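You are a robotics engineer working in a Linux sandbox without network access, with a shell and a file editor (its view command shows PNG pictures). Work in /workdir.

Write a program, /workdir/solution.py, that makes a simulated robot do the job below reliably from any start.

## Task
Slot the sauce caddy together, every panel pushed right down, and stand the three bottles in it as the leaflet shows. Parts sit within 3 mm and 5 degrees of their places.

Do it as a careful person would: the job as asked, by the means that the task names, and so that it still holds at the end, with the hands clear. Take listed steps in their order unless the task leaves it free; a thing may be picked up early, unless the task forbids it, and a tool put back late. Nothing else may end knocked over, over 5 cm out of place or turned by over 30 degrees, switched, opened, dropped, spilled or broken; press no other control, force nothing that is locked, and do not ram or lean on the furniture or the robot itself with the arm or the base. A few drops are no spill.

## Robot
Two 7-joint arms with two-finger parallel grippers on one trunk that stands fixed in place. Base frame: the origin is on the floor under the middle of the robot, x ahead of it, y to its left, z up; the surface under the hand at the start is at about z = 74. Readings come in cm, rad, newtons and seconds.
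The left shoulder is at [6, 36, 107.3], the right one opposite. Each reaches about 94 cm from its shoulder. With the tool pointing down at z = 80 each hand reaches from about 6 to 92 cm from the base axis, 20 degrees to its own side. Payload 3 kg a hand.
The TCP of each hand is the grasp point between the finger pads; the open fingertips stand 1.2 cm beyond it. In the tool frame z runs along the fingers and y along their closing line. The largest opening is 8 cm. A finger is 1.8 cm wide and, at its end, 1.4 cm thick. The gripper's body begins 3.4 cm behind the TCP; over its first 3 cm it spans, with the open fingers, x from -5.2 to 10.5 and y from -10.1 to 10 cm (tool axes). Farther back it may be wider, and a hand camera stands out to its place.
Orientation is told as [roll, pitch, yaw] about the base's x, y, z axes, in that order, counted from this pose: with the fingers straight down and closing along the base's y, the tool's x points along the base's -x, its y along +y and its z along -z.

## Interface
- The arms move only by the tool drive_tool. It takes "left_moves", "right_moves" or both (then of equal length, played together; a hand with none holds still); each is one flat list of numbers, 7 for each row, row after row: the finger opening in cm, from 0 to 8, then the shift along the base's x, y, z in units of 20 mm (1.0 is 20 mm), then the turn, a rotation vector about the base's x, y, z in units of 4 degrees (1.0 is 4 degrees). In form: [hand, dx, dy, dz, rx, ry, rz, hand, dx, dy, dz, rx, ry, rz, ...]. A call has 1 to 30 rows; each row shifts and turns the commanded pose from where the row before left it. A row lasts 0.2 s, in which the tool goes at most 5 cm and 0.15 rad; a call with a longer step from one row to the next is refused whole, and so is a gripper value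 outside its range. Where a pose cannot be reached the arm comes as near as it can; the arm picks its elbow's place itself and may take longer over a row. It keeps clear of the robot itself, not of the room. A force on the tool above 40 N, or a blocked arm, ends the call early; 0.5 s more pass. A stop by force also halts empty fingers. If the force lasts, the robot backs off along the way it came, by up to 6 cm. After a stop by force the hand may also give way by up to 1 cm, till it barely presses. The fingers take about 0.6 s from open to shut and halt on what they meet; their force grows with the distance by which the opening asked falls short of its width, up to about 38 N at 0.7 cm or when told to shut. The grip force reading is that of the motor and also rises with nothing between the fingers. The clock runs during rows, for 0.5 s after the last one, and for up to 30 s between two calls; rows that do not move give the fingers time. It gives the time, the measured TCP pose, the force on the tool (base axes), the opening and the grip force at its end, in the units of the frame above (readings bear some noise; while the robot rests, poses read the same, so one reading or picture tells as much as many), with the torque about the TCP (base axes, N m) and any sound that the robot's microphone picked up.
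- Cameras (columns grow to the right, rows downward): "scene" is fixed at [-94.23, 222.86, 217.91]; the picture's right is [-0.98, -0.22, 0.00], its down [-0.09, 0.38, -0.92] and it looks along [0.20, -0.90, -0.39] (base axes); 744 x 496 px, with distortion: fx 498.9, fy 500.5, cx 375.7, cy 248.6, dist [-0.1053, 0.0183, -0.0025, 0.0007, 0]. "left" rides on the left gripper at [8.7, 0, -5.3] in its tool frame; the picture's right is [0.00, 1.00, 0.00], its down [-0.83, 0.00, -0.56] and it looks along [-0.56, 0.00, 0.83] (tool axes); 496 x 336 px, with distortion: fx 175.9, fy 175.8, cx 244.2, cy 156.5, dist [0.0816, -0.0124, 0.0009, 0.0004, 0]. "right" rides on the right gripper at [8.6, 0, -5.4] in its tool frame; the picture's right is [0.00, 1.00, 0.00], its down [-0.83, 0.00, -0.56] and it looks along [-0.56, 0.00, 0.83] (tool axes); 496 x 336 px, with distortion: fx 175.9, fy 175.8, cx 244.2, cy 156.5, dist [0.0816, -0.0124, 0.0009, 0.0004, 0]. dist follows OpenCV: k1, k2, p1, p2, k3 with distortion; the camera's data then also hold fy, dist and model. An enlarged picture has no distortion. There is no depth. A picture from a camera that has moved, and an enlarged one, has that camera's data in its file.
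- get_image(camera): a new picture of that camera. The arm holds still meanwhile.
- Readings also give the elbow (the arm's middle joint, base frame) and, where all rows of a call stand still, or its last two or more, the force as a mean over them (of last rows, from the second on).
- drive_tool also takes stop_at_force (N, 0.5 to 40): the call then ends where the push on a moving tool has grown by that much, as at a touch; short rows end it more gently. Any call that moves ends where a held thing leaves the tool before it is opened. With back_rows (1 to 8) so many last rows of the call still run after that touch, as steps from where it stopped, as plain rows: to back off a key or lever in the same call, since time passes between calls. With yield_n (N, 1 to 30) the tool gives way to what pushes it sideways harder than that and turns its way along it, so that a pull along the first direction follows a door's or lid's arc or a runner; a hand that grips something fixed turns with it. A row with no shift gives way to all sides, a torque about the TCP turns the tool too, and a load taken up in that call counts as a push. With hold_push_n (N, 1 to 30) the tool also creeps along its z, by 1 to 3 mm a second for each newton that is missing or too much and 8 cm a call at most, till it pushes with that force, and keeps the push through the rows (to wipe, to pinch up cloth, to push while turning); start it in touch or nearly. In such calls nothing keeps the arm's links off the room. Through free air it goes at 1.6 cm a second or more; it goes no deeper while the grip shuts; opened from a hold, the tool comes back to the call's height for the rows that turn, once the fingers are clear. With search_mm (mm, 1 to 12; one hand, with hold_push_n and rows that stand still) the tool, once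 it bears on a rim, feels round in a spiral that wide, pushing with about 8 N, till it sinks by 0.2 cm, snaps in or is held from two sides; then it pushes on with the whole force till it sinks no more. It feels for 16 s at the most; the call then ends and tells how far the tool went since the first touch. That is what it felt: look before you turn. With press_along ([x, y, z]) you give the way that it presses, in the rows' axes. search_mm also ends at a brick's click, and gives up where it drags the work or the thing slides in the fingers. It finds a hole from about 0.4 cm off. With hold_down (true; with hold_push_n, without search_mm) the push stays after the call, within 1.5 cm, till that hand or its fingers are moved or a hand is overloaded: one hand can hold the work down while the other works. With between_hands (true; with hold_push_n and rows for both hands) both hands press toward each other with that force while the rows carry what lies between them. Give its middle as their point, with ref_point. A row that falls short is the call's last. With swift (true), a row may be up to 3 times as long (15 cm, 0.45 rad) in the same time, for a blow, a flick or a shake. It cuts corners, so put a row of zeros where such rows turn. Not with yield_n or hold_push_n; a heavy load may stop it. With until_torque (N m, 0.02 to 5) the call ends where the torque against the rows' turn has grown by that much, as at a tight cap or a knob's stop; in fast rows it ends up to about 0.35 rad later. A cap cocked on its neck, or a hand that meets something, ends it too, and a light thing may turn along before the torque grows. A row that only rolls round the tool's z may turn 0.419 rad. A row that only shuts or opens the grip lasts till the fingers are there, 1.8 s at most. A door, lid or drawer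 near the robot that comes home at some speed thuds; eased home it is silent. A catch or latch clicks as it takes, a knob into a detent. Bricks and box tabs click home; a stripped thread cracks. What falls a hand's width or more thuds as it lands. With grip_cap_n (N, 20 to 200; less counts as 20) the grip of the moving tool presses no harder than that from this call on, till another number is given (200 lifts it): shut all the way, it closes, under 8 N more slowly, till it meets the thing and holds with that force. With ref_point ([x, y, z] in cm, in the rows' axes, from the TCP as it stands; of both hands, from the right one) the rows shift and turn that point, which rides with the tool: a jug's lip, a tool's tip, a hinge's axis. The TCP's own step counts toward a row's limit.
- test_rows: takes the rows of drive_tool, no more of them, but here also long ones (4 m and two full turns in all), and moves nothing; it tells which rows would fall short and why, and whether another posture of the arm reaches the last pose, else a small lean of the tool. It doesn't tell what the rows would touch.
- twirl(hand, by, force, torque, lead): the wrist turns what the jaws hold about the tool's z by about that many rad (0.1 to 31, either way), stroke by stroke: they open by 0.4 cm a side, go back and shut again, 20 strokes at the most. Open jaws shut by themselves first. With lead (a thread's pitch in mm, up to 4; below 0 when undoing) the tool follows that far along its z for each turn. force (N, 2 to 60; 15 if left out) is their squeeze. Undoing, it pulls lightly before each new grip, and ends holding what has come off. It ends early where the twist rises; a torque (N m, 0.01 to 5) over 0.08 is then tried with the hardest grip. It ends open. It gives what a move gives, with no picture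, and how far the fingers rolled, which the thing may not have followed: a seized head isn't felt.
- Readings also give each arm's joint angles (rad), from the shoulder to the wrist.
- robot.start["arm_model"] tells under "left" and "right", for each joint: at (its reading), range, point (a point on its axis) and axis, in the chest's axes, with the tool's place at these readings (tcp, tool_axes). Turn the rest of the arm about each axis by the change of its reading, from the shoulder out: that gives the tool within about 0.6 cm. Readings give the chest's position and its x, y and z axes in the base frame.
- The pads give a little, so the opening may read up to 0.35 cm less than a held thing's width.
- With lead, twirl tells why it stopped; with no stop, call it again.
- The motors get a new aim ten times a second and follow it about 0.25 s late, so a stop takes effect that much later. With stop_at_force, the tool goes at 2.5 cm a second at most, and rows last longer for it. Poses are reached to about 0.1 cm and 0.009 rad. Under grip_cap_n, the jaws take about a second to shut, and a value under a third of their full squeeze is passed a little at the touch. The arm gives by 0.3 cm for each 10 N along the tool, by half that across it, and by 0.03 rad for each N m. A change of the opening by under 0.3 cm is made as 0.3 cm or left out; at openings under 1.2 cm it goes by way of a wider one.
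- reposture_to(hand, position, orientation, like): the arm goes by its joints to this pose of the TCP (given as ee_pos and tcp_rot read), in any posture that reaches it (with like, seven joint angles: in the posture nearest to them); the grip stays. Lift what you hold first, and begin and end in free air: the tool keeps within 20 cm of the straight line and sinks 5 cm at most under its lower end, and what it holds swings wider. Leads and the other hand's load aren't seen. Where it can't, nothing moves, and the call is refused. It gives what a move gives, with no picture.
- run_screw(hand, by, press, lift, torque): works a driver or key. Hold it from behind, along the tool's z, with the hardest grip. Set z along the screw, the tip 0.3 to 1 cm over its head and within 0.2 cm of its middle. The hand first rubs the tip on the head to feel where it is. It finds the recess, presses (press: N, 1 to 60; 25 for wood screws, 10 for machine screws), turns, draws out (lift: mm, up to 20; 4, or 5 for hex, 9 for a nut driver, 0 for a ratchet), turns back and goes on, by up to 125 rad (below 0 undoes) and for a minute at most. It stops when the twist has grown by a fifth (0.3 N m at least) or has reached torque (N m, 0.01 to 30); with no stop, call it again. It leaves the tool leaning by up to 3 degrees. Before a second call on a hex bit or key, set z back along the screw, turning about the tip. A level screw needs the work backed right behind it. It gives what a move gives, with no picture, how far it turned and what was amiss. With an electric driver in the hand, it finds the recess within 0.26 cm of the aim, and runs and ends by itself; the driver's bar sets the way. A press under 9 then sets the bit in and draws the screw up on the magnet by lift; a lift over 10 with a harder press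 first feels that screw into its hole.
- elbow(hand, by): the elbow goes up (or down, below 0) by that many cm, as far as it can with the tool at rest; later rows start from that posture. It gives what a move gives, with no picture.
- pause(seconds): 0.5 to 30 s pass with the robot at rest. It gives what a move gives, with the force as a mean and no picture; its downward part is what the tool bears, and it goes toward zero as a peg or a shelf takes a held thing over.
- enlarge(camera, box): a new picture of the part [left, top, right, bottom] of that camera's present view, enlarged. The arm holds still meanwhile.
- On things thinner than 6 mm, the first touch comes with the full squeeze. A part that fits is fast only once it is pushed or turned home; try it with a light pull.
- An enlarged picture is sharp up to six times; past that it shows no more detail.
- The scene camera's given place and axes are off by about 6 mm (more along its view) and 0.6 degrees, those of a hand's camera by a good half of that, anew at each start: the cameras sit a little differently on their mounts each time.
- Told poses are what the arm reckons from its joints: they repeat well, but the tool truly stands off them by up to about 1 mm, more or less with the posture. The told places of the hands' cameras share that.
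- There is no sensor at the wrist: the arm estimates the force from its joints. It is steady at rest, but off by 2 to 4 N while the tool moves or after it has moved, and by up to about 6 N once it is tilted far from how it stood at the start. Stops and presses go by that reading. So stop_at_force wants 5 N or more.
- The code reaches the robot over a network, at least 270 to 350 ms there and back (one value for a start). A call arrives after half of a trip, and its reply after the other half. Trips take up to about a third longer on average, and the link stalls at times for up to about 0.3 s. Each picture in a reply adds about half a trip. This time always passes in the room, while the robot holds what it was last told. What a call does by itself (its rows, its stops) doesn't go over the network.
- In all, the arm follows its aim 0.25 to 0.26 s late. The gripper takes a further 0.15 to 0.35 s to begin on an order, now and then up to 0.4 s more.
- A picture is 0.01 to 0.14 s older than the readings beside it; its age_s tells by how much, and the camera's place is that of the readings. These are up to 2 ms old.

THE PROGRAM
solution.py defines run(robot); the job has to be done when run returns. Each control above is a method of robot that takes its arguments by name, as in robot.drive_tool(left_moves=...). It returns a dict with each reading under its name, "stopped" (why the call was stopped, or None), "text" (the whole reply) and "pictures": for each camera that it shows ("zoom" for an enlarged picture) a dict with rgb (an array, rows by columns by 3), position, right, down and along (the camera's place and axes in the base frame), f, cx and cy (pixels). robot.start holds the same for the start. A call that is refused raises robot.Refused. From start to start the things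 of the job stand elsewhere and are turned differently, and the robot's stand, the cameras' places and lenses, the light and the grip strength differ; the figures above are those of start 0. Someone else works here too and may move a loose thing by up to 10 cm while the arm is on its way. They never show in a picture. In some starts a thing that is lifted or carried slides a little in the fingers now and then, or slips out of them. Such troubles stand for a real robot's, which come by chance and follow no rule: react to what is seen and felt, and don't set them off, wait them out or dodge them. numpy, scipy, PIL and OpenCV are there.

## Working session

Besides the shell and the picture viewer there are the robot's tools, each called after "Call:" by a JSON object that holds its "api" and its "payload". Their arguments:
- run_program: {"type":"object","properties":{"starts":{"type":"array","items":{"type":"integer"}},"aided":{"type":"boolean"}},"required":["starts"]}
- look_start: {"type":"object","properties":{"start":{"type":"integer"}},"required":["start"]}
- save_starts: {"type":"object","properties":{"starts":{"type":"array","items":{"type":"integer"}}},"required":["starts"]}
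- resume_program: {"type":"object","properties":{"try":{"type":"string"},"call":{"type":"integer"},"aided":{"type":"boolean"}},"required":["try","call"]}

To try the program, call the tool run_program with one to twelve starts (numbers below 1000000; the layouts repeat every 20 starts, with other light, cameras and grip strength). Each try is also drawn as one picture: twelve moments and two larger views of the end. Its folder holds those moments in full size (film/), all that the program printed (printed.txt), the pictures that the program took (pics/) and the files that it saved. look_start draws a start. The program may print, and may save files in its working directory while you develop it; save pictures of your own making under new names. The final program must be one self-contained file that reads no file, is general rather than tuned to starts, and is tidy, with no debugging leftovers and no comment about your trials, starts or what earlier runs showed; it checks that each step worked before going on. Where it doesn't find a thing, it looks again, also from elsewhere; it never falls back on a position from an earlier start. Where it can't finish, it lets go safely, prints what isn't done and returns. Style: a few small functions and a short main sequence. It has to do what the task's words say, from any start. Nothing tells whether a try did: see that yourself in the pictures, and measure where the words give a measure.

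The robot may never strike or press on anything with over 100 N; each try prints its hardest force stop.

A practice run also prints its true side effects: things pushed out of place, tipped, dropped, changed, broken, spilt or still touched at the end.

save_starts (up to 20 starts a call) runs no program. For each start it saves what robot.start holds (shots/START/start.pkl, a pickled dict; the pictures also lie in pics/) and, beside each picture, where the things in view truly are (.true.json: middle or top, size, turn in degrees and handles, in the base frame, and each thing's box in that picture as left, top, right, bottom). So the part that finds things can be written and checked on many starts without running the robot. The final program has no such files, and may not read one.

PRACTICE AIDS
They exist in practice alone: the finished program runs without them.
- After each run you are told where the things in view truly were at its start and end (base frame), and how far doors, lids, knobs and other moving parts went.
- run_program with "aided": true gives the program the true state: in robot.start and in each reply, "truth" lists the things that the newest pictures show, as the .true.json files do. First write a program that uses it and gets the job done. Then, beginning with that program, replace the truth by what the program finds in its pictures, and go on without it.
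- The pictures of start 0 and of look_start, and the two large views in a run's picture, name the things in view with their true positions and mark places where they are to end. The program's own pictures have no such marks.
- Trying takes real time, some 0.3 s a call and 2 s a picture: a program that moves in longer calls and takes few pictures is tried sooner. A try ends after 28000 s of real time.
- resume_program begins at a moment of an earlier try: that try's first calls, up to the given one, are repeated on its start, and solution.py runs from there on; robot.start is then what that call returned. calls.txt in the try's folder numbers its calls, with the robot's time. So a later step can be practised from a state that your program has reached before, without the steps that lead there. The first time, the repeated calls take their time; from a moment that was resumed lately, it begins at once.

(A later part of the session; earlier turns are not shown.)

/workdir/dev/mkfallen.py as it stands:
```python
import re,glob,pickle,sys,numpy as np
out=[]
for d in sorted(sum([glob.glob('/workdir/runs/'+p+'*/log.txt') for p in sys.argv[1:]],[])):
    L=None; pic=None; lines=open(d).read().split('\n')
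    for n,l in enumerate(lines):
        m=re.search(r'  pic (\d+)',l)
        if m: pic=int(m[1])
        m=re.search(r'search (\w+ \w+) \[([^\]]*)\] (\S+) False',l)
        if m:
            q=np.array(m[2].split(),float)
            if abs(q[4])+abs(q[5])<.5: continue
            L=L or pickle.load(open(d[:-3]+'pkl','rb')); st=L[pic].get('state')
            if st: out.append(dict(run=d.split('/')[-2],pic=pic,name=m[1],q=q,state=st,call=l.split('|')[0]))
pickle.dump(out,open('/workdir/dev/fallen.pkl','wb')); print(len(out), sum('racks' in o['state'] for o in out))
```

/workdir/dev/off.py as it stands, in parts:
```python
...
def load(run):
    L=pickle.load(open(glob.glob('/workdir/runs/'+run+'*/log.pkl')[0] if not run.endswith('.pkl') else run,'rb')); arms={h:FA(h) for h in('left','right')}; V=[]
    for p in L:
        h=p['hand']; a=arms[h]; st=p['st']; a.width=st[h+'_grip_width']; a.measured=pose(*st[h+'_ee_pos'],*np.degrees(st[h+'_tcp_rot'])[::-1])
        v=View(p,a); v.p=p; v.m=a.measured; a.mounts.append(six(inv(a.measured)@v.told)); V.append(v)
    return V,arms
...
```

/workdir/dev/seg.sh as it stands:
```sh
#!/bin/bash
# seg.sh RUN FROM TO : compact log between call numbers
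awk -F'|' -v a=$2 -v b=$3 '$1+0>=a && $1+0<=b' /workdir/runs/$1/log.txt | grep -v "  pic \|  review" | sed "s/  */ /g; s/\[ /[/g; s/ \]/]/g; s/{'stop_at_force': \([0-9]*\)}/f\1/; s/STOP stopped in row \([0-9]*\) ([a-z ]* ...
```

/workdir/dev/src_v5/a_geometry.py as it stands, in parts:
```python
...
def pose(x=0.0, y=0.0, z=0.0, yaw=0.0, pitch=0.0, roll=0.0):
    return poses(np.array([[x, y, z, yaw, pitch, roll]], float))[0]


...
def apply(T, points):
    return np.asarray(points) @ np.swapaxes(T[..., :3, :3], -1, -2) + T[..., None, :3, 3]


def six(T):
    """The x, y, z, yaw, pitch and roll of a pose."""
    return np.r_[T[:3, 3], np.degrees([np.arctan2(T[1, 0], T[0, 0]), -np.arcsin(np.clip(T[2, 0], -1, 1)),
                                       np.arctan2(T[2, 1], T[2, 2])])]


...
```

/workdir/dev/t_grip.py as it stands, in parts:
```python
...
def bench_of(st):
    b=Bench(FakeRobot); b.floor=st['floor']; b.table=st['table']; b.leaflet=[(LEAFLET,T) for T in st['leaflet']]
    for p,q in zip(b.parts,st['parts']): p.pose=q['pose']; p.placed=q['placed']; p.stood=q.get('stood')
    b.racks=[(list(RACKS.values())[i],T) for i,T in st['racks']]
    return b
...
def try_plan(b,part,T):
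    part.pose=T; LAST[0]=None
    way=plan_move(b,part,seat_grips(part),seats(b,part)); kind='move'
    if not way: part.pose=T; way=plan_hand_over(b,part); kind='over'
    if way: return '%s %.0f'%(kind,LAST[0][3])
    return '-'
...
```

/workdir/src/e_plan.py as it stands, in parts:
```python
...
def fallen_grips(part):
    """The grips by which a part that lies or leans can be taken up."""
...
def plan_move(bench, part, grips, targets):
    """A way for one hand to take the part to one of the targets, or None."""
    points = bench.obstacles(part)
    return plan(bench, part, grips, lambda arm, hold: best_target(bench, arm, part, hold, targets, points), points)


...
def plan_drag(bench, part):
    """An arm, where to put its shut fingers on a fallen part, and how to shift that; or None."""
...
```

```bash
cd /workdir; python3 dev/digest.py 035 | cut -c1-1800
```

```text
##### 035_start62
 f:han(61,-27,75 t0 0.66 e0.1) f:sid(47,-26,75 t0 0.84 e0.1) f:sid(53,-27,75 t0 0.81 e0.1) f:div(47,32,76 t0 0.75 e0.1) f:div(47,27,76 t0 0.71 e0.1) f:end(47,41,76 t0 0.76 e0.1) f:end(47,36,76 t0 0.72 e0.1) f:ket(64,24,75 t0 0.85 e0.1) nf0.27 f:may(64,35,75 t0 0.78 e0.1) nf0.29 | div f:mus(53,49,76 t90 0.78 e0.2) room | end DROP@154 f:end(60,20,76 t15 0.76 e0.1) r16 SLIP@221 f:end(45,26,77 t114 0.78 e0.1) l13 MEET | han | sid DROP@323 nf0.59 nf0.43 nf0.59 nf0.35 nf0.51 f:sid(58,14,75 t24 0.56 e3.5 seated) UNW FORCE@449 proud [2.52 0.09] !454[rail is not felt to be right down] fc0.7 nf0.48 nf0.42 nf0.6  nf0.57 f:sid(57,12,78 t0 0.87 e0.1) r5 DROP@597 f:sid(56,-19,75 t73 0.77 e0.1) l19 MEET !647[fingers did not close on rail] h@653(0.36 e1.2 #1) MEET h@657(0.45 e1.2 #0) !659[rail is no longer where it was] h@664(0.47 e1.2 #0) MEET h@668(0.42 e1.0 #1) !670[rail is no longer where it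 was] h@675(0.39 e1.0 #0) MEET h@679(0.43 e1.0 #0) !688[fingers did not close on rail] h@693(0.4 e1.0 #0) MEET h@697(0.4 e1.0 #0) !706[fingers did not close on rail] h@711(0.33 e1.2 #1) MEET h@715(0.41 e1.2 #0) !719[rail is no longer where it was] h@724(0.4 e1.1 #1) MEET h@728(0.43 e1.0 #0) !738[fingers did not close on rail] ASIDE@746 FORCE@747 real 2941 s cpu 1189 s
##### 035_start63
 f:han(66,-31,75 t0 0.71 e0.1) f:sid(52,-31,75 t0 0.86 e0.1) f:sid(58,-31,75 t0 0.86 e0.1) f:div(51,20,76 t0 0.66 e0.1) f:div(51,25,76 t0 0.61 e0.1) f:end(51,34,76 t0 0.74 e0.1) f:end(51,29,76 t0 0.65 e0.1) f:ket(69,19,75 t0 0.74 e0.3) nf0.21 f:may(69,27,75 t0 0.76 e0.1) nf0.33 | div f:mus(66,41,76 t90 0.73 e0.1) | end DROP@157 f:end(60,8,76 t90 0.67 e0.1) l12 MEET | han | sid DROP@292 f:sid(62,-16,78 t4 0.81 e0.1) DROP@354 f:sid(59,-15,76 t93 0.83 e0.1) r17 MEET h@413(0.55 e1.4 #1) L1.64 h@421(0.57 e1.2 #0) L1.32 h@429(0.57 e1.2 #0) | ket 0.10 | mus l8 l5 DROP@495 f:mus(64,33,77 t78 0.77 e0.1) UNW r11 h@535(0.66 e0.5 #3) 0.20 | may DROP@560 nf0.38 nf0.49 nf0.42 UNW nf0.46 f:may(80,16,76 t90 0.76 e0.1) !662[no grip on mayonnaise leaves hand ] !664[no grip on mayonnaise leaves hand ] !666[no grip on mayonnaise leaves hand ] !668[no grip on mayonnaise leaves hand ] !670[no grip on mayonnaise leaves hand ] !672[no grip on mayonnaise leaves hand ] !674[no grip on mayonnaise leaves hand ] real 2079 s cpu 536 s
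##### 035_start64
 f:han(56,-38,75 t0 0.69 e0.1) f:sid(48,-37,75 t0 0.86 e0.0) f:sid(42,-36,75 t0 0.84 e0.1) f:div(44,22,76 t0 0.64 e0.1) f:div(44,17,76 t0 0.61 e0.1) f:end(45,26,76 t0 0.69 e0.1) f:end(45,31,76 t0 0.68 e0.1) f:ket(64,14,75 t0 0.82 e0.3) f:mus(66,31,75 t0 0.8 e0.2) f:may(65,22,75 t0 0.75 e0.2) | div | end DROP@127 nf0.79 nf0.76 nf0.35 nf0.78 nf0.78 UNW nf0.8  nf0.71 nf0.16 !288[end is not to be seen] nf0.78 nf0.75 nf0.38 UNW nf0.78 nf0.46 nf0.78 nf0.7  nf0.18 !450[end is not to be seen] nf0.79 UNW nf0.75 UNW nf0.31 nf0.77 nf0.8  UNW nf0.8  nf0.73 nf0.24 !609[end is not to be seen] nf0.79 nf0.76 nf0.38 UNW nf0.78 nf0.82 nf0.8  nf0.72 nf0.19 !767[end is not to be seen] UNW nf0.81 nf0.76 nf0.36 nf0.79 nf0.79 UNW nf0.8  nf0.69 nf0.22 !926[end is not to be seen] nf0.79 nf0.76 UNW nf0.37 UNW nf0.77 nf0.8  nf0.8  nf0.72 nf0.16 !1085[end is not to be seen] nf0.79 UNW nf0.77 nf0.36 nf0.78 nf0.81 UNW nf0.79 nf0.71 nf0.15 !1240[end is not to be seen] real 5421 s cpu 2937 s
##### 035_start65
 f:han(71,-29,75 t0 0.69 e0.2) f:sid(63,-30,75 t0 0.77 e0.3) f:sid(57,-30,75 t0 0.76 e0.2) f:div(52,34,76 t0 0.7 e0.1) f:div(52,29,76 t0 0.66 e0.1) f:end(52,39,76 t0 0.71 e0.2) f:end(52,43,76 t0 0.68 e0.1) f:ket(73,27,75 t0 0.83 e0.2) f:mus(65,43,75 t0 0.77 e0.1) f:may(69,36,75 t0 0.76 e0.1) | div UNW DROP@112 f:div(62,2,76 t90 0.67 e0.1) l12 h@149(0.23 e1.0 #3) h@151(0.29 e1.0 #0) MEET h@155(0.29 e0.5 #1) !157[divider is no longer where it was] h@162(0.33 e2.1 #14) ASIDE@168 !172[neither hand gets divider to its p] f:div(78,58,74 t90 0.8 e0.1) l12 !197[divider is no longer where it was] f:div(84,65,74 t90 0.82 e0.2) l15 SLIP@227 f:div(84,65,74 t90 0.81 e0.1) l16 FORCE@257 MEET | end | han DROP@365 f:han(70,-21,75 t50 0.67 e0.1) l9 UNW | sid DROP@428 UNW f:sid(60,-15,79 t90 0.8 e0.2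) r19 MEET UNW | ket DROP@545 f:ket(69,12,74 t0 0.8 e0.1) 0.27 !590[ketchup stands 3 mm off its place] 0.13 | mus l5 DROP@624 f:mus(63,19,76 t90 0.68 e0.1) l15 h@658(0.31 e0.2 #5) MEET UNW 0.35 !690[mustard stands 4 mm off its place] r6 0.03 | may 0.08 | ket 0.13 | mus 0.06 real 2313 s cpu 660 s
##### 035_start66
 f:han(71,-32,75 t0 0.64 e0.0) f:sid(57,-29,75 t0 0.78 e0.1) f:sid(63,-30,75 t0 0.71 e0.1) f:div(56,24,76 t0 0.71 e0.1) f:div(56,20,76 t0 0.69 e0.1) f:end(57,33,76 t0 0.76 e0.1) f:end(57,29,76 t0 0.75 e0.1) f:ket(71,15,75 t0 0.81 e0.2) f:mus(73,35,75 t0 0.75 e0.2) f:may(74,25,75 t0 0.81 e0.1) | div DROP@73 f:div(57,24,78 t0 0.75 e0.1) room | end l10 | han DROP@229 f:han(70,-26,75 t45 0.68 e0.1) l8 | sid DROP@318 f:sid(69,-10,81 t0 0.71 e0.1) UNW | ket DROP@382 UNW f:ket(85,7,76 t90 0.87 e0.2) !408[no grip on ketchup leaves hand roo] | mus DROP@421 f:mus(73,30,75 t0 0.78 e0.1) 0.11 | may 0.08 | ket !487[no grip on ketchup leaves hand roo] !489[no grip on ketchup leaves hand roo] !491[no grip on ketchup leaves hand roo] !493[no grip on ketchup leaves hand roo] !495[no grip on ketchup leaves hand roo] !497[no grip on ketchup leaves hand roo] real 1604 s cpu 417 s
##### 035_start67
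 f:han(65,-31,75 t0 0.6 e0.1) f:sid(51,-32,75 t0 0.76 e0.1) f:sid(57,-31,75 t0 0.72 e0.1) f:div(51,26,76 t0 0.7 e0.1) f:div(52,21,76 t0 0.7 e0.1) f:end(51,35,76 t0 0.77 e0.1) f:end(51,31,76 t0 0.72 e0.1) f:ket(66,19,75 t0 0.79 e0.2) f:mus(68,41,75 t0 0.81 e0.1) f:may(69,29,75 t0 0.81 e0.2) | div SLIP@100 f:div(52,21,76 t0 0.72 e0.1) | end DROP@190 f:end(61,22,76 t71 0.72 e0.1) r17 MEET UNW L1.71 | han UNW DROP@286 f:han(68,-20,76 t98 0.73 e0.1) r17 MEET | sid DROP@364 f:sid(55,-27,75 t0 0.83 e0.1) DRAG@390 f:sid(55,-27,75 t67 0.63 e0.1) DRAG@417 f:sid(55,-24,75 t63 0.65 e0.2) r27 MEET h@470(0.68 e0.6 #0) h@475(0.65 e0.8 #0) h@477(0.62 e0.8 #0) | ket 0.09 | mus l5 DROP@549 f:mus(48,14,76 t90 0.81 e0.1) l7 l5 0.10 | may DROP@622 UNW f:may(66,21,75 t0 0.78 e0.2) 0.28 !669[mayonnaise stands 3 mm off its pla] 0.13 | ket 0.30 !694[ketchup stands 3 mm off its place] 0.23 !717[ketchup stands 2 mm off its place] 0.15 | mus 0.11 | may 0.14 real 2519 s cpu 742 s
```

```bash
cd /workdir; grep -n "INDUCED\|search\|  pic" runs/035_start64/log.txt | awk -F'[:|]' '$2>=120 && $2<=150' | cut -c1-150; cat dev/mont.py | cut -c1-200; python3 - <<'E'
import pickle
L=pickle.load(open('/workdir/runs/035_start64/log.pkl','rb'))
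for i,p in enumerate(L):
    if 127<int(p['tag'][1:])<150:
        print(i,p['tag'],[(t['centre'],t['tilt'],t.get('yaw',t.get('turn'))) for t in p['truth'] if t['name']=='end panel'])
E
```

```text
152:121|247   pic 31 left
153:121|247   pick view [44.41 26.   75.85 -6.3  -0.    0.  ] 0.86 true [-0.01  0.2   0.1 ] t0
158:126|255   pic 32 left
162:127|255 INDUCED [52.13 -7.45 87.67]
173:137|281   pic 33 right
175:140|284   pic 34 right
177:143|288   pic 35 right
179:146|291   pic 36 right
181:149|295   pic 37 right
import sys,pickle,cv2,numpy as np
def mont(ims,cols,scale=1.0,out='/tmp/a.png',labels=None):
    ims=[cv2.resize(i,None,fx=scale,fy=scale,interpolation=cv2.INTER_CUBIC if scale>1 else cv2.INTER_AREA) for i in ims]
    H=max(i.shape[0] for i in ims);W=max(i.shape[1] for i in ims)
    rows=(len(ims)+cols-1)//cols
    M=np.zeros((rows*H,cols*W,3),np.uint8)
    for k,i in enumerate(ims):
        r,c=divmod(k,cols); M[r*H:r*H+i.shape[0],c*W:c*W+i.shape[1]]=i
        if labels: cv2.putText(M,str(labels[k]),(c*W+3,r*H+14),cv2.FONT_HERSHEY_SIMPLEX,.45,(0,255,0),1)
    cv2.imwrite(out,M[:,:,::-1])
if __name__=='__main__':
    L=pickle.load(open(sys.argv[1],'rb'))
    idx=eval(sys.argv[2]) if len(sys.argv)>2 and sys.argv[2]!='-' else range(len(L))
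    cols=int(sys.argv[3]) if len(sys.argv)>3 else 3
    sc=float(sys.argv[4]) if len(sys.argv)>4 else 1
    mont([L[i]['rgb'] for i in idx],cols,sc,labels=['%d %s'%(i,L[i].get('tag','')) for i in idx])
33 c137 [([44.9, 30.8, 78.2], 0, -96.0), ([51.8, -2.2, 78.7], 0, -91.0)]
34 c140 [([44.9, 30.8, 78.2], 0, -96.0), ([51.8, -2.2, 78.7], 0, -91.0)]
35 c143 [([44.9, 30.8, 78.2], 0, -96.0), ([51.8, -2.2, 78.7], 0, -91.0)]
36 c146 [([44.9, 30.8, 78.2], 0, -96.0), ([51.8, -2.2, 78.7], 0, -91.0)]
37 c149 [([44.9, 30.8, 78.2], 0, -96.0), ([51.8, -2.2, 78.7], 0, -91.0)]
```

```bash
cd /workdir; python3 dev/mont.py runs/035_start64/log.pkl "[32,33,34,35,36,37]" 3 0.9
```

```text
(no output)
```

View /tmp/a.png

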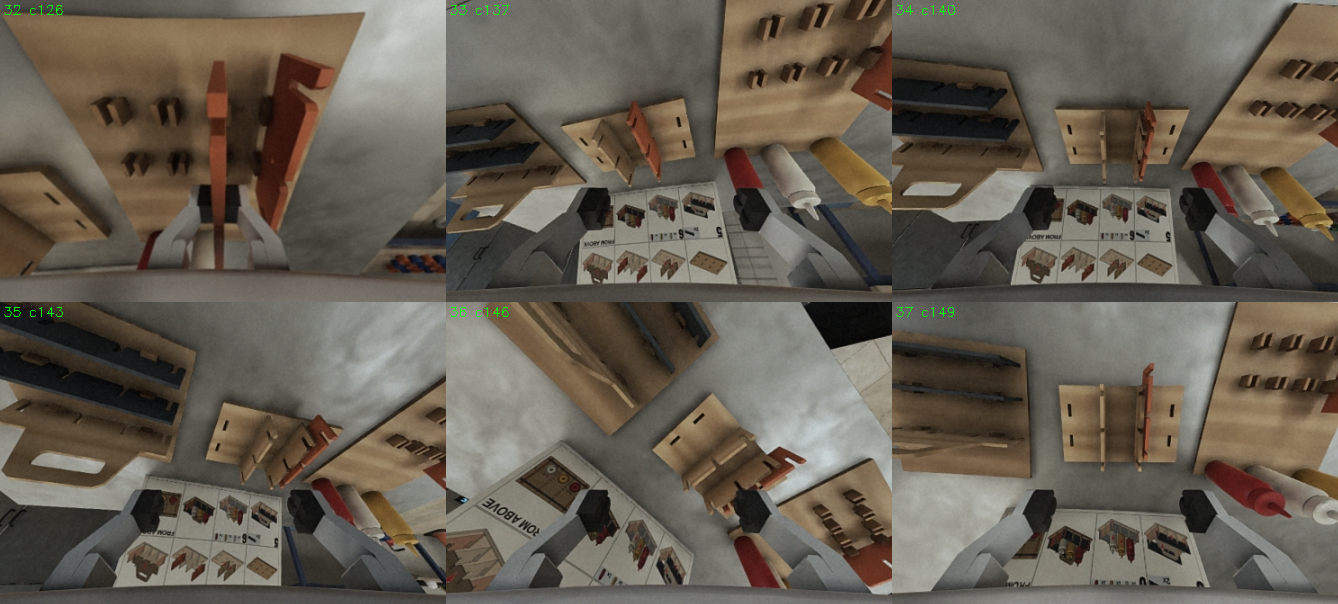

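```bash
cd /workdir; python3 dev/mkfallen.py 02 03; cat > /tmp/tb.py <<'E'
src=open('/workdir/dev/t_grip.py').read().split("if __name__")[0]; exec(src)
F=[o for o in pickle.load(open('/workdir/dev/fallen.pkl','rb')) if 'racks' in o['state'] and 'bottle' in o['name']]
for o in F:
    if len(sys.argv)>1 and not any(a in o['run']+':'+o['call'] for a in sys.argv[1:]): continue
    b=bench_of(o['state']); part=[p for p in b.parts if p.name==o['name']][0]; T=pose(*o['q']); part.pose=T; t=time.process_time()
    x,y,z=apply(T,[(0,0,6)])[0]; spot=pose(x,y,z-2.4) if part.stood is None else part.stood
    r=try_plan(b,part,T); part.pose=T
    w=plan_move(b,part,fallen_grips(part),[spot@S for S in part.symmetries]); part.pose=T
    d=''
    if r=='-' and not w: d=plan_drag(b,part); d='drag %s'%(d and (d[0].side,six(d[1]).round(),d[2].round()),)
    print(o['run'],o['call'],o['name'][:4],apply(T,[(0,0,0),(0,0,14)]).round().tolist(),r,'stand' if w else '',d,'leaf',b.leaflet and six(b.leaflet[0][1]).round()[[0,1,3]],'floor',six(b.floor).round()[[0,1,3]],'%.0fs'%(time.process_time()-t),flush=True)
E
timeout 550 python3 /tmp/tb.py 035_start63 035_start66 035_start65; python3 dev/mont.py runs/035_start66/log.pkl "[i for i,p in enumerate(L) if 382<int(p['tag'][1:])<409][-3:]" 3 0.9; cp /tmp/a.png /tmp/b.png;  python3 dev/mont.py runs/035_start63/log.pkl "[i for i,p in enumerate(L) if 640<int(p['tag'][1:])<663][-3:]" 3 0.9; python3 -c "
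import cv2,numpy as np; cv2.imwrite('/tmp/a.png',np.vstack([cv2.imread('/tmp/b.png'),cv2.imread('/tmp/a.png')]))"
```

```text
157 118
035_start63 89 must [[66.0, 41.0, 76.0], [65.0, 55.0, 77.0]] over 11 stand  leaf [ 80.  -8. -87.] floor [ 66.  -2. -90.] 1s
035_start63 522 must [[64.0, 33.0, 77.0], [50.0, 31.0, 80.0]] move 11 stand  leaf [ 80.  -8. -87.] floor [ 66.  -2. -89.] 1s
035_start63 662 mayo [[80.0, 16.0, 76.0], [80.0, 2.0, 76.0]] -  drag None leaf [ 80.  -8. -87.] floor [ 66.  -2. -89.] 1s
035_start65 648 must [[63.0, 19.0, 76.0], [71.0, 8.0, 77.0]] over 15   leaf [] floor [  58.   -2. -177.] 1s
035_start66 408 ketc [[85.0, 7.0, 76.0], [89.0, 20.0, 77.0]] -  drag None leaf [ 86. -13. -93.] floor [  68.   -5. -177.] 1s
```

View /tmp/a.png

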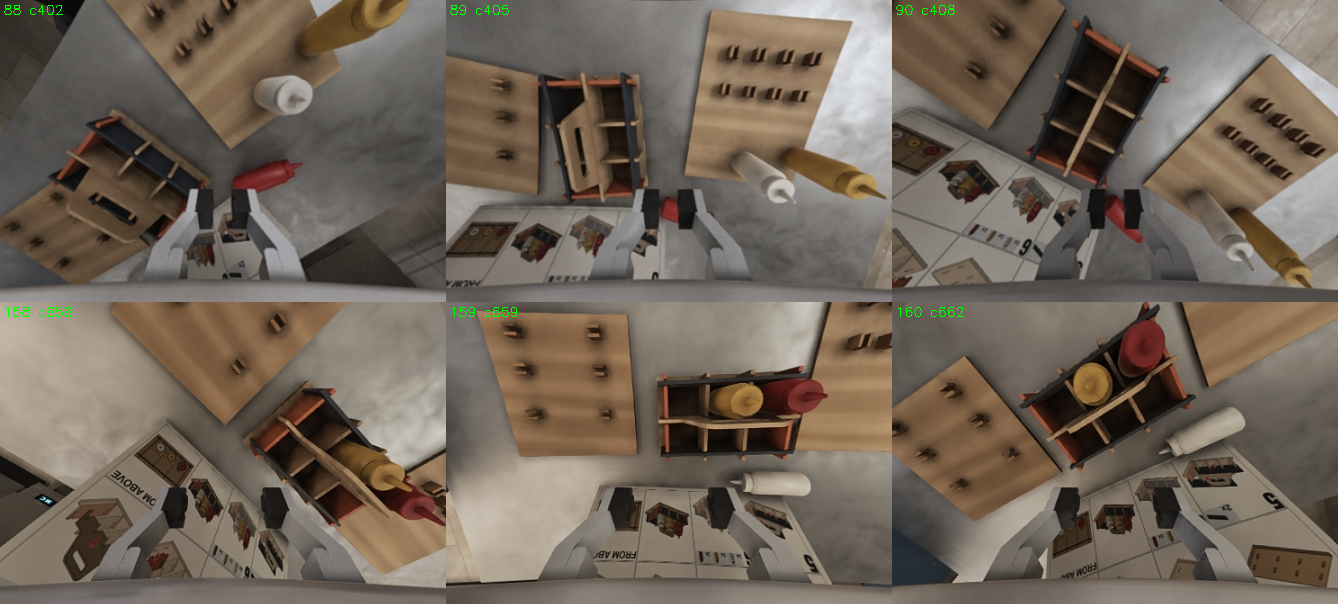

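```bash
cd /workdir; cat > /tmp/lf.py <<'E'
exec(open('/workdir/dev/full.py').read())
for f in sorted(glob.glob('/workdir/runs/02[78]*/log.pkl')+glob.glob('/workdir/runs/035*/log.pkl')):
    L=pickle.load(open(f,'rb')); st=[p['state'] for p in L if p['state']][0]
    t=[t for p in L[:12] for t in p['truth'] if 'leaflet' in t['name']]
    sh=[l.split()[-1] for l in open(f[:-3]+'txt') if ' leaflet [' in l]
    if st['leaflet'] and t:
        T=st['leaflet'][0]; print(f.split('/')[-2],sh,six(T).round(1),'mid err',(apply(T,[(0,0,15)])[0]-t[0]['centre']).round(1),t[0].get('size'),t[0].get('yaw',t[0].get('turn')),t[0]['tilt'])
    else: print(f.split('/')[-2],sh,'none',t[:1] and t[0]['centre'])
E
python3 /tmp/lf.py
```

```text
027_start50 ['0.94'] [ 83.1   8.   74.5 -90.2  -0.1 -29.8] mid err [-2.1 -0.   0.3] [42.0, 19.3, 26.5] -90.0 0
027_start51 ['0.94'] [ 77.4  -2.1  74.4 -97.3   0.3 -29.6] mid err [-2.   0.1  0.2] [42.0, 19.3, 26.5] -97.0 0
027_start52 ['0.9'] [ 75.5   9.2  74.3 -89.    0.5 -29.3] mid err [-2.2 -0.2  0.1] [42.0, 19.3, 26.5] -89.0 0
027_start53 ['0.89'] [ 69.6  -3.3  74.4 -92.9   0.6 -29.5] mid err [-2.1  0.   0.2] [42.0, 19.3, 26.5] -93.0 0
027_start54 ['0.35', '0.46'] none [90.1, 6.0, 87.3]
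027_start55 ['0.91'] [ 78.   -4.2  74.3 -88.3   0.9 -28.9] mid err [-2.2 -0.1  0.1] [42.0, 19.3, 26.5] -89.0 0
028_start56 ['0.53'] [ 57.6 -16.5  75.1 -98.5   0.8 -30.3] mid err [-10.2  -4.3   0.8] [42.0, 19.3, 26.5] -91.0 0
028_start57 ['0.35', '0.41'] none [90.4, 0.7, 87.3]
028_start58 ['0.85'] [ 86.5 -10.2  74.3 -87.2   0.4 -29.3] mid err [-2.1 -0.2  0.1] [42.0, 19.3, 26.5] -87.0 0
028_start59 ['0.87'] [ 76.8  -8.6  74.2 -89.3   0.4 -29.4] mid err [-2.2  0.   0. ] [42.0, 19.3, 26.5] -89.0 0
028_start60 ['0.93'] [ 81.8  -5.7  74.4 -97.2   0.4 -29.9] mid err [-2.1  0.2  0.1] [42.0, 19.3, 26.5] -97.0 0
028_start61 ['0.91'] [  79.3   -2.9   74.4 -101.2    0.4  -29.2] mid err [-2.   0.5  0.2] [42.0, 19.3, 26.5] -101.0 0
035_start62 ['0.74'] [ 74.4   8.2  74.4 -88.3   1.  -29.9] mid err [-2.1 -0.2  0.1] [42.0, 19.3, 26.5] -88.0 0
035_start63 ['0.88'] [ 80.5  -7.7  74.3 -86.9   0.6 -29.8] mid err [-2.1 -0.3  0. ] [42.0, 19.3, 26.5] -87.0 0
035_start64 ['0.94'] [ 74.7 -11.7  74.5 -93.4   0.3 -29.7] mid err [-2.   0.1  0.2] [42.0, 19.3, 26.5] -93.0 0
035_start65 ['0.28', '0.5'] none [93.6, 3.9, 87.3]
035_start66 ['0.82'] [ 85.8 -13.2  74.3 -92.8   0.7 -29.3] mid err [-2.1  0.1  0.1] [42.0, 19.3, 26.5] -93.0 0
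035_start67 ['0.39', '0.91'] none [93.0, -7.3, 87.3]
```

```bash
cd /workdir; python3 - <<'E'
import pickle
for r in ('035_start63','035_start66'):
    L=pickle.load(open(f'/workdir/runs/{r}/log.pkl','rb')); last=None
    for i,p in enumerate(L):
        t=[(t['centre'],t.get('yaw',t.get('turn'))) for t in p['truth'] if 'leaflet' in t['name']]
        if t and t!=last: print(r,i,p['tag'],t); last=t
E
dev/seg.sh 035_start63 555 562 170;  dev/seg.sh 035_start66 378 384 170; python3 dev/mont.py runs/035_start63/log.pkl "[155,156,157,158]" 2 1.3
```

```text
035_start63 2 c10 [([90.0, -7.1, 87.3], -87.0)]
035_start63 131 c570 [([92.5, -7.4, 87.3], -93.0)]
035_start66 2 c10 [([95.2, -13.8, 87.3], -93.0)]
035_start66 85 c393 [([95.3, -13.8, 87.3], -93.0)]
555|1200 l 4 f8 [68.86 26.91 87.88] [-31. 0. 0.17] F [0.6, 0.4, 0.1] w 5.2 0.0 
556|1202 l 5 f6 [68.85 26.91 86.96] [-31. 0. 0.17] F [1.7, -0.6, 0.8] w 5.2 0.0 
557|1204 l 4 [68.84 26.89 86.97] [-31. 0. 0.17] F [1.2, -0.6, 0.6] w 3.67 43.1 
558|1205 l 2 [68.82 26.91 89.93] [-31. 0. 0.11] F [2.7, -0.2, -2.9] w 3.67 42.4 
559|1205 held [-0.02 0.03 -11.98 0.28 0. -0.02] 0.57 true [-0.01 -0.11 -0.1] t0 0
559|1205 seat 0.87
560|1205 carry [91. 92. 93. 98. 104. 104. 104. 104.]
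560|1205 INDUCED [63.09 -7.22 103.59]
561|1214 l 17 [63.09 -7.22 103.59] [-86.92 -0.17 0.] F [2.4, 0.3, -0.2] w 0.0 31.5 STOP induced slip 
561|1214 TROUBLE the left hand was stopped on its way
561|1214 ===== mayonnaise bottle
562|1216 l 4 [63.09 -7.22 103.59] [-86.92 -0.17 0.] F [2.4, 0.3, -0.2] w 0.0 31.8 
378|818 l 5 f6 [70.83 15.14 86.77] [-60.79 -14.78 0.] F [-0.6, 0.1, 1.2] w 5.17 0.0 
379|820 l 4 [70.82 15.12 86.78] [-60.79 -14.78 0.] F [-0.8, 0.1, 1.3] w 3.74 27.1 
380|821 l 2 [70.76 15.12 89.74] [-60.68 -14.73 -0.11] F [0.3, -0.4, -3.6] w 3.74 27.2 
381|821 held [-3. -0.04 -11.51 -0.22 14.78 -0.05] 0.59 true [-0.1 -0.11 0.] t0 0
381|821 seat 2.33
382|821 carry [91. 92. 95. 95. 101.]
382|821 INDUCED [74.36 1.24 101.44]
383|828 l 8 [74.36 1.24 101.44] [-82.79 -14.9 0.] F [-0.2, 2.2, 1.0] w 0.0 19.5 STOP induced slip 
383|828 TROUBLE the left hand was stopped on its way
383|828 ===== ketchup bottle
384|830 l 4 [74.36 1.24 101.44] [-82.79 -14.9 0.] F [-0.3, 2.2, 0.9] w 0.0 19.9 
```

View /tmp/a.png

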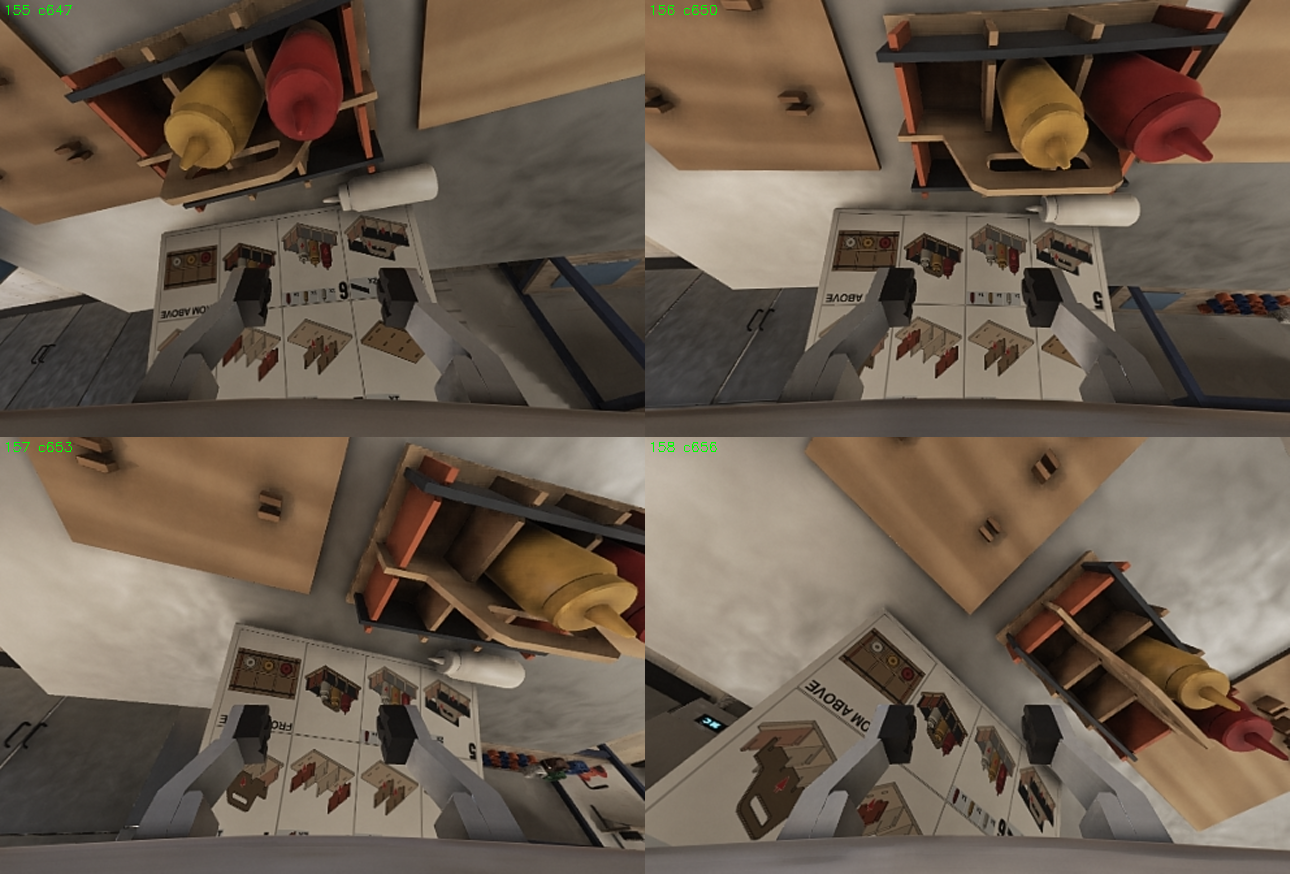

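```bash
cd /workdir; ls; cat build.sh; wc -l src/*; ls dev; ls -d tries/* 2>/dev/null | tail -5
```

```text
build.sh
dev
pics
runs
shots
solution.py
src
start0
#!/bin/bash
# build.sh dev [extra] | final
cd /workdir
if [ "$1" = final ]; then cat src/*.py | grep -v '#dbg$' > solution.py
else cat src/*.py dev/hook.py $2 > solution.py; fi
python3 -c "import runpy; runpy.run_path('/workdir/solution.py')" && wc -l solution.py
  265 src/a_geometry.py
  147 src/b1_view.py
  171 src/b2_search.py
  151 src/c_arm.py
  268 src/d_bench.py
  239 src/e_plan.py
  422 src/f_work.py
 1663 total
__pycache__
cal1.py
common.py
digest.py
enderr.py
fallen.pkl
full.py
geo.py
holds.py
holdset.py
hook.py
mkfallen.py
mkfc.py
mkresume.py
mont.py
moved.py
off.py
seg.sh
src_v1
src_v2
src_v3
src_v4
src_v5
t1.py
t2.py
t3.py
t4.py
t5.py
t6.py
t7.py
t_grip.py
t_hold.py
t_hold2.py
t_hold3.py
t_topple.py
x_data.py
x_drop.py
x_move.py
x_resume.py
xlib.py
```

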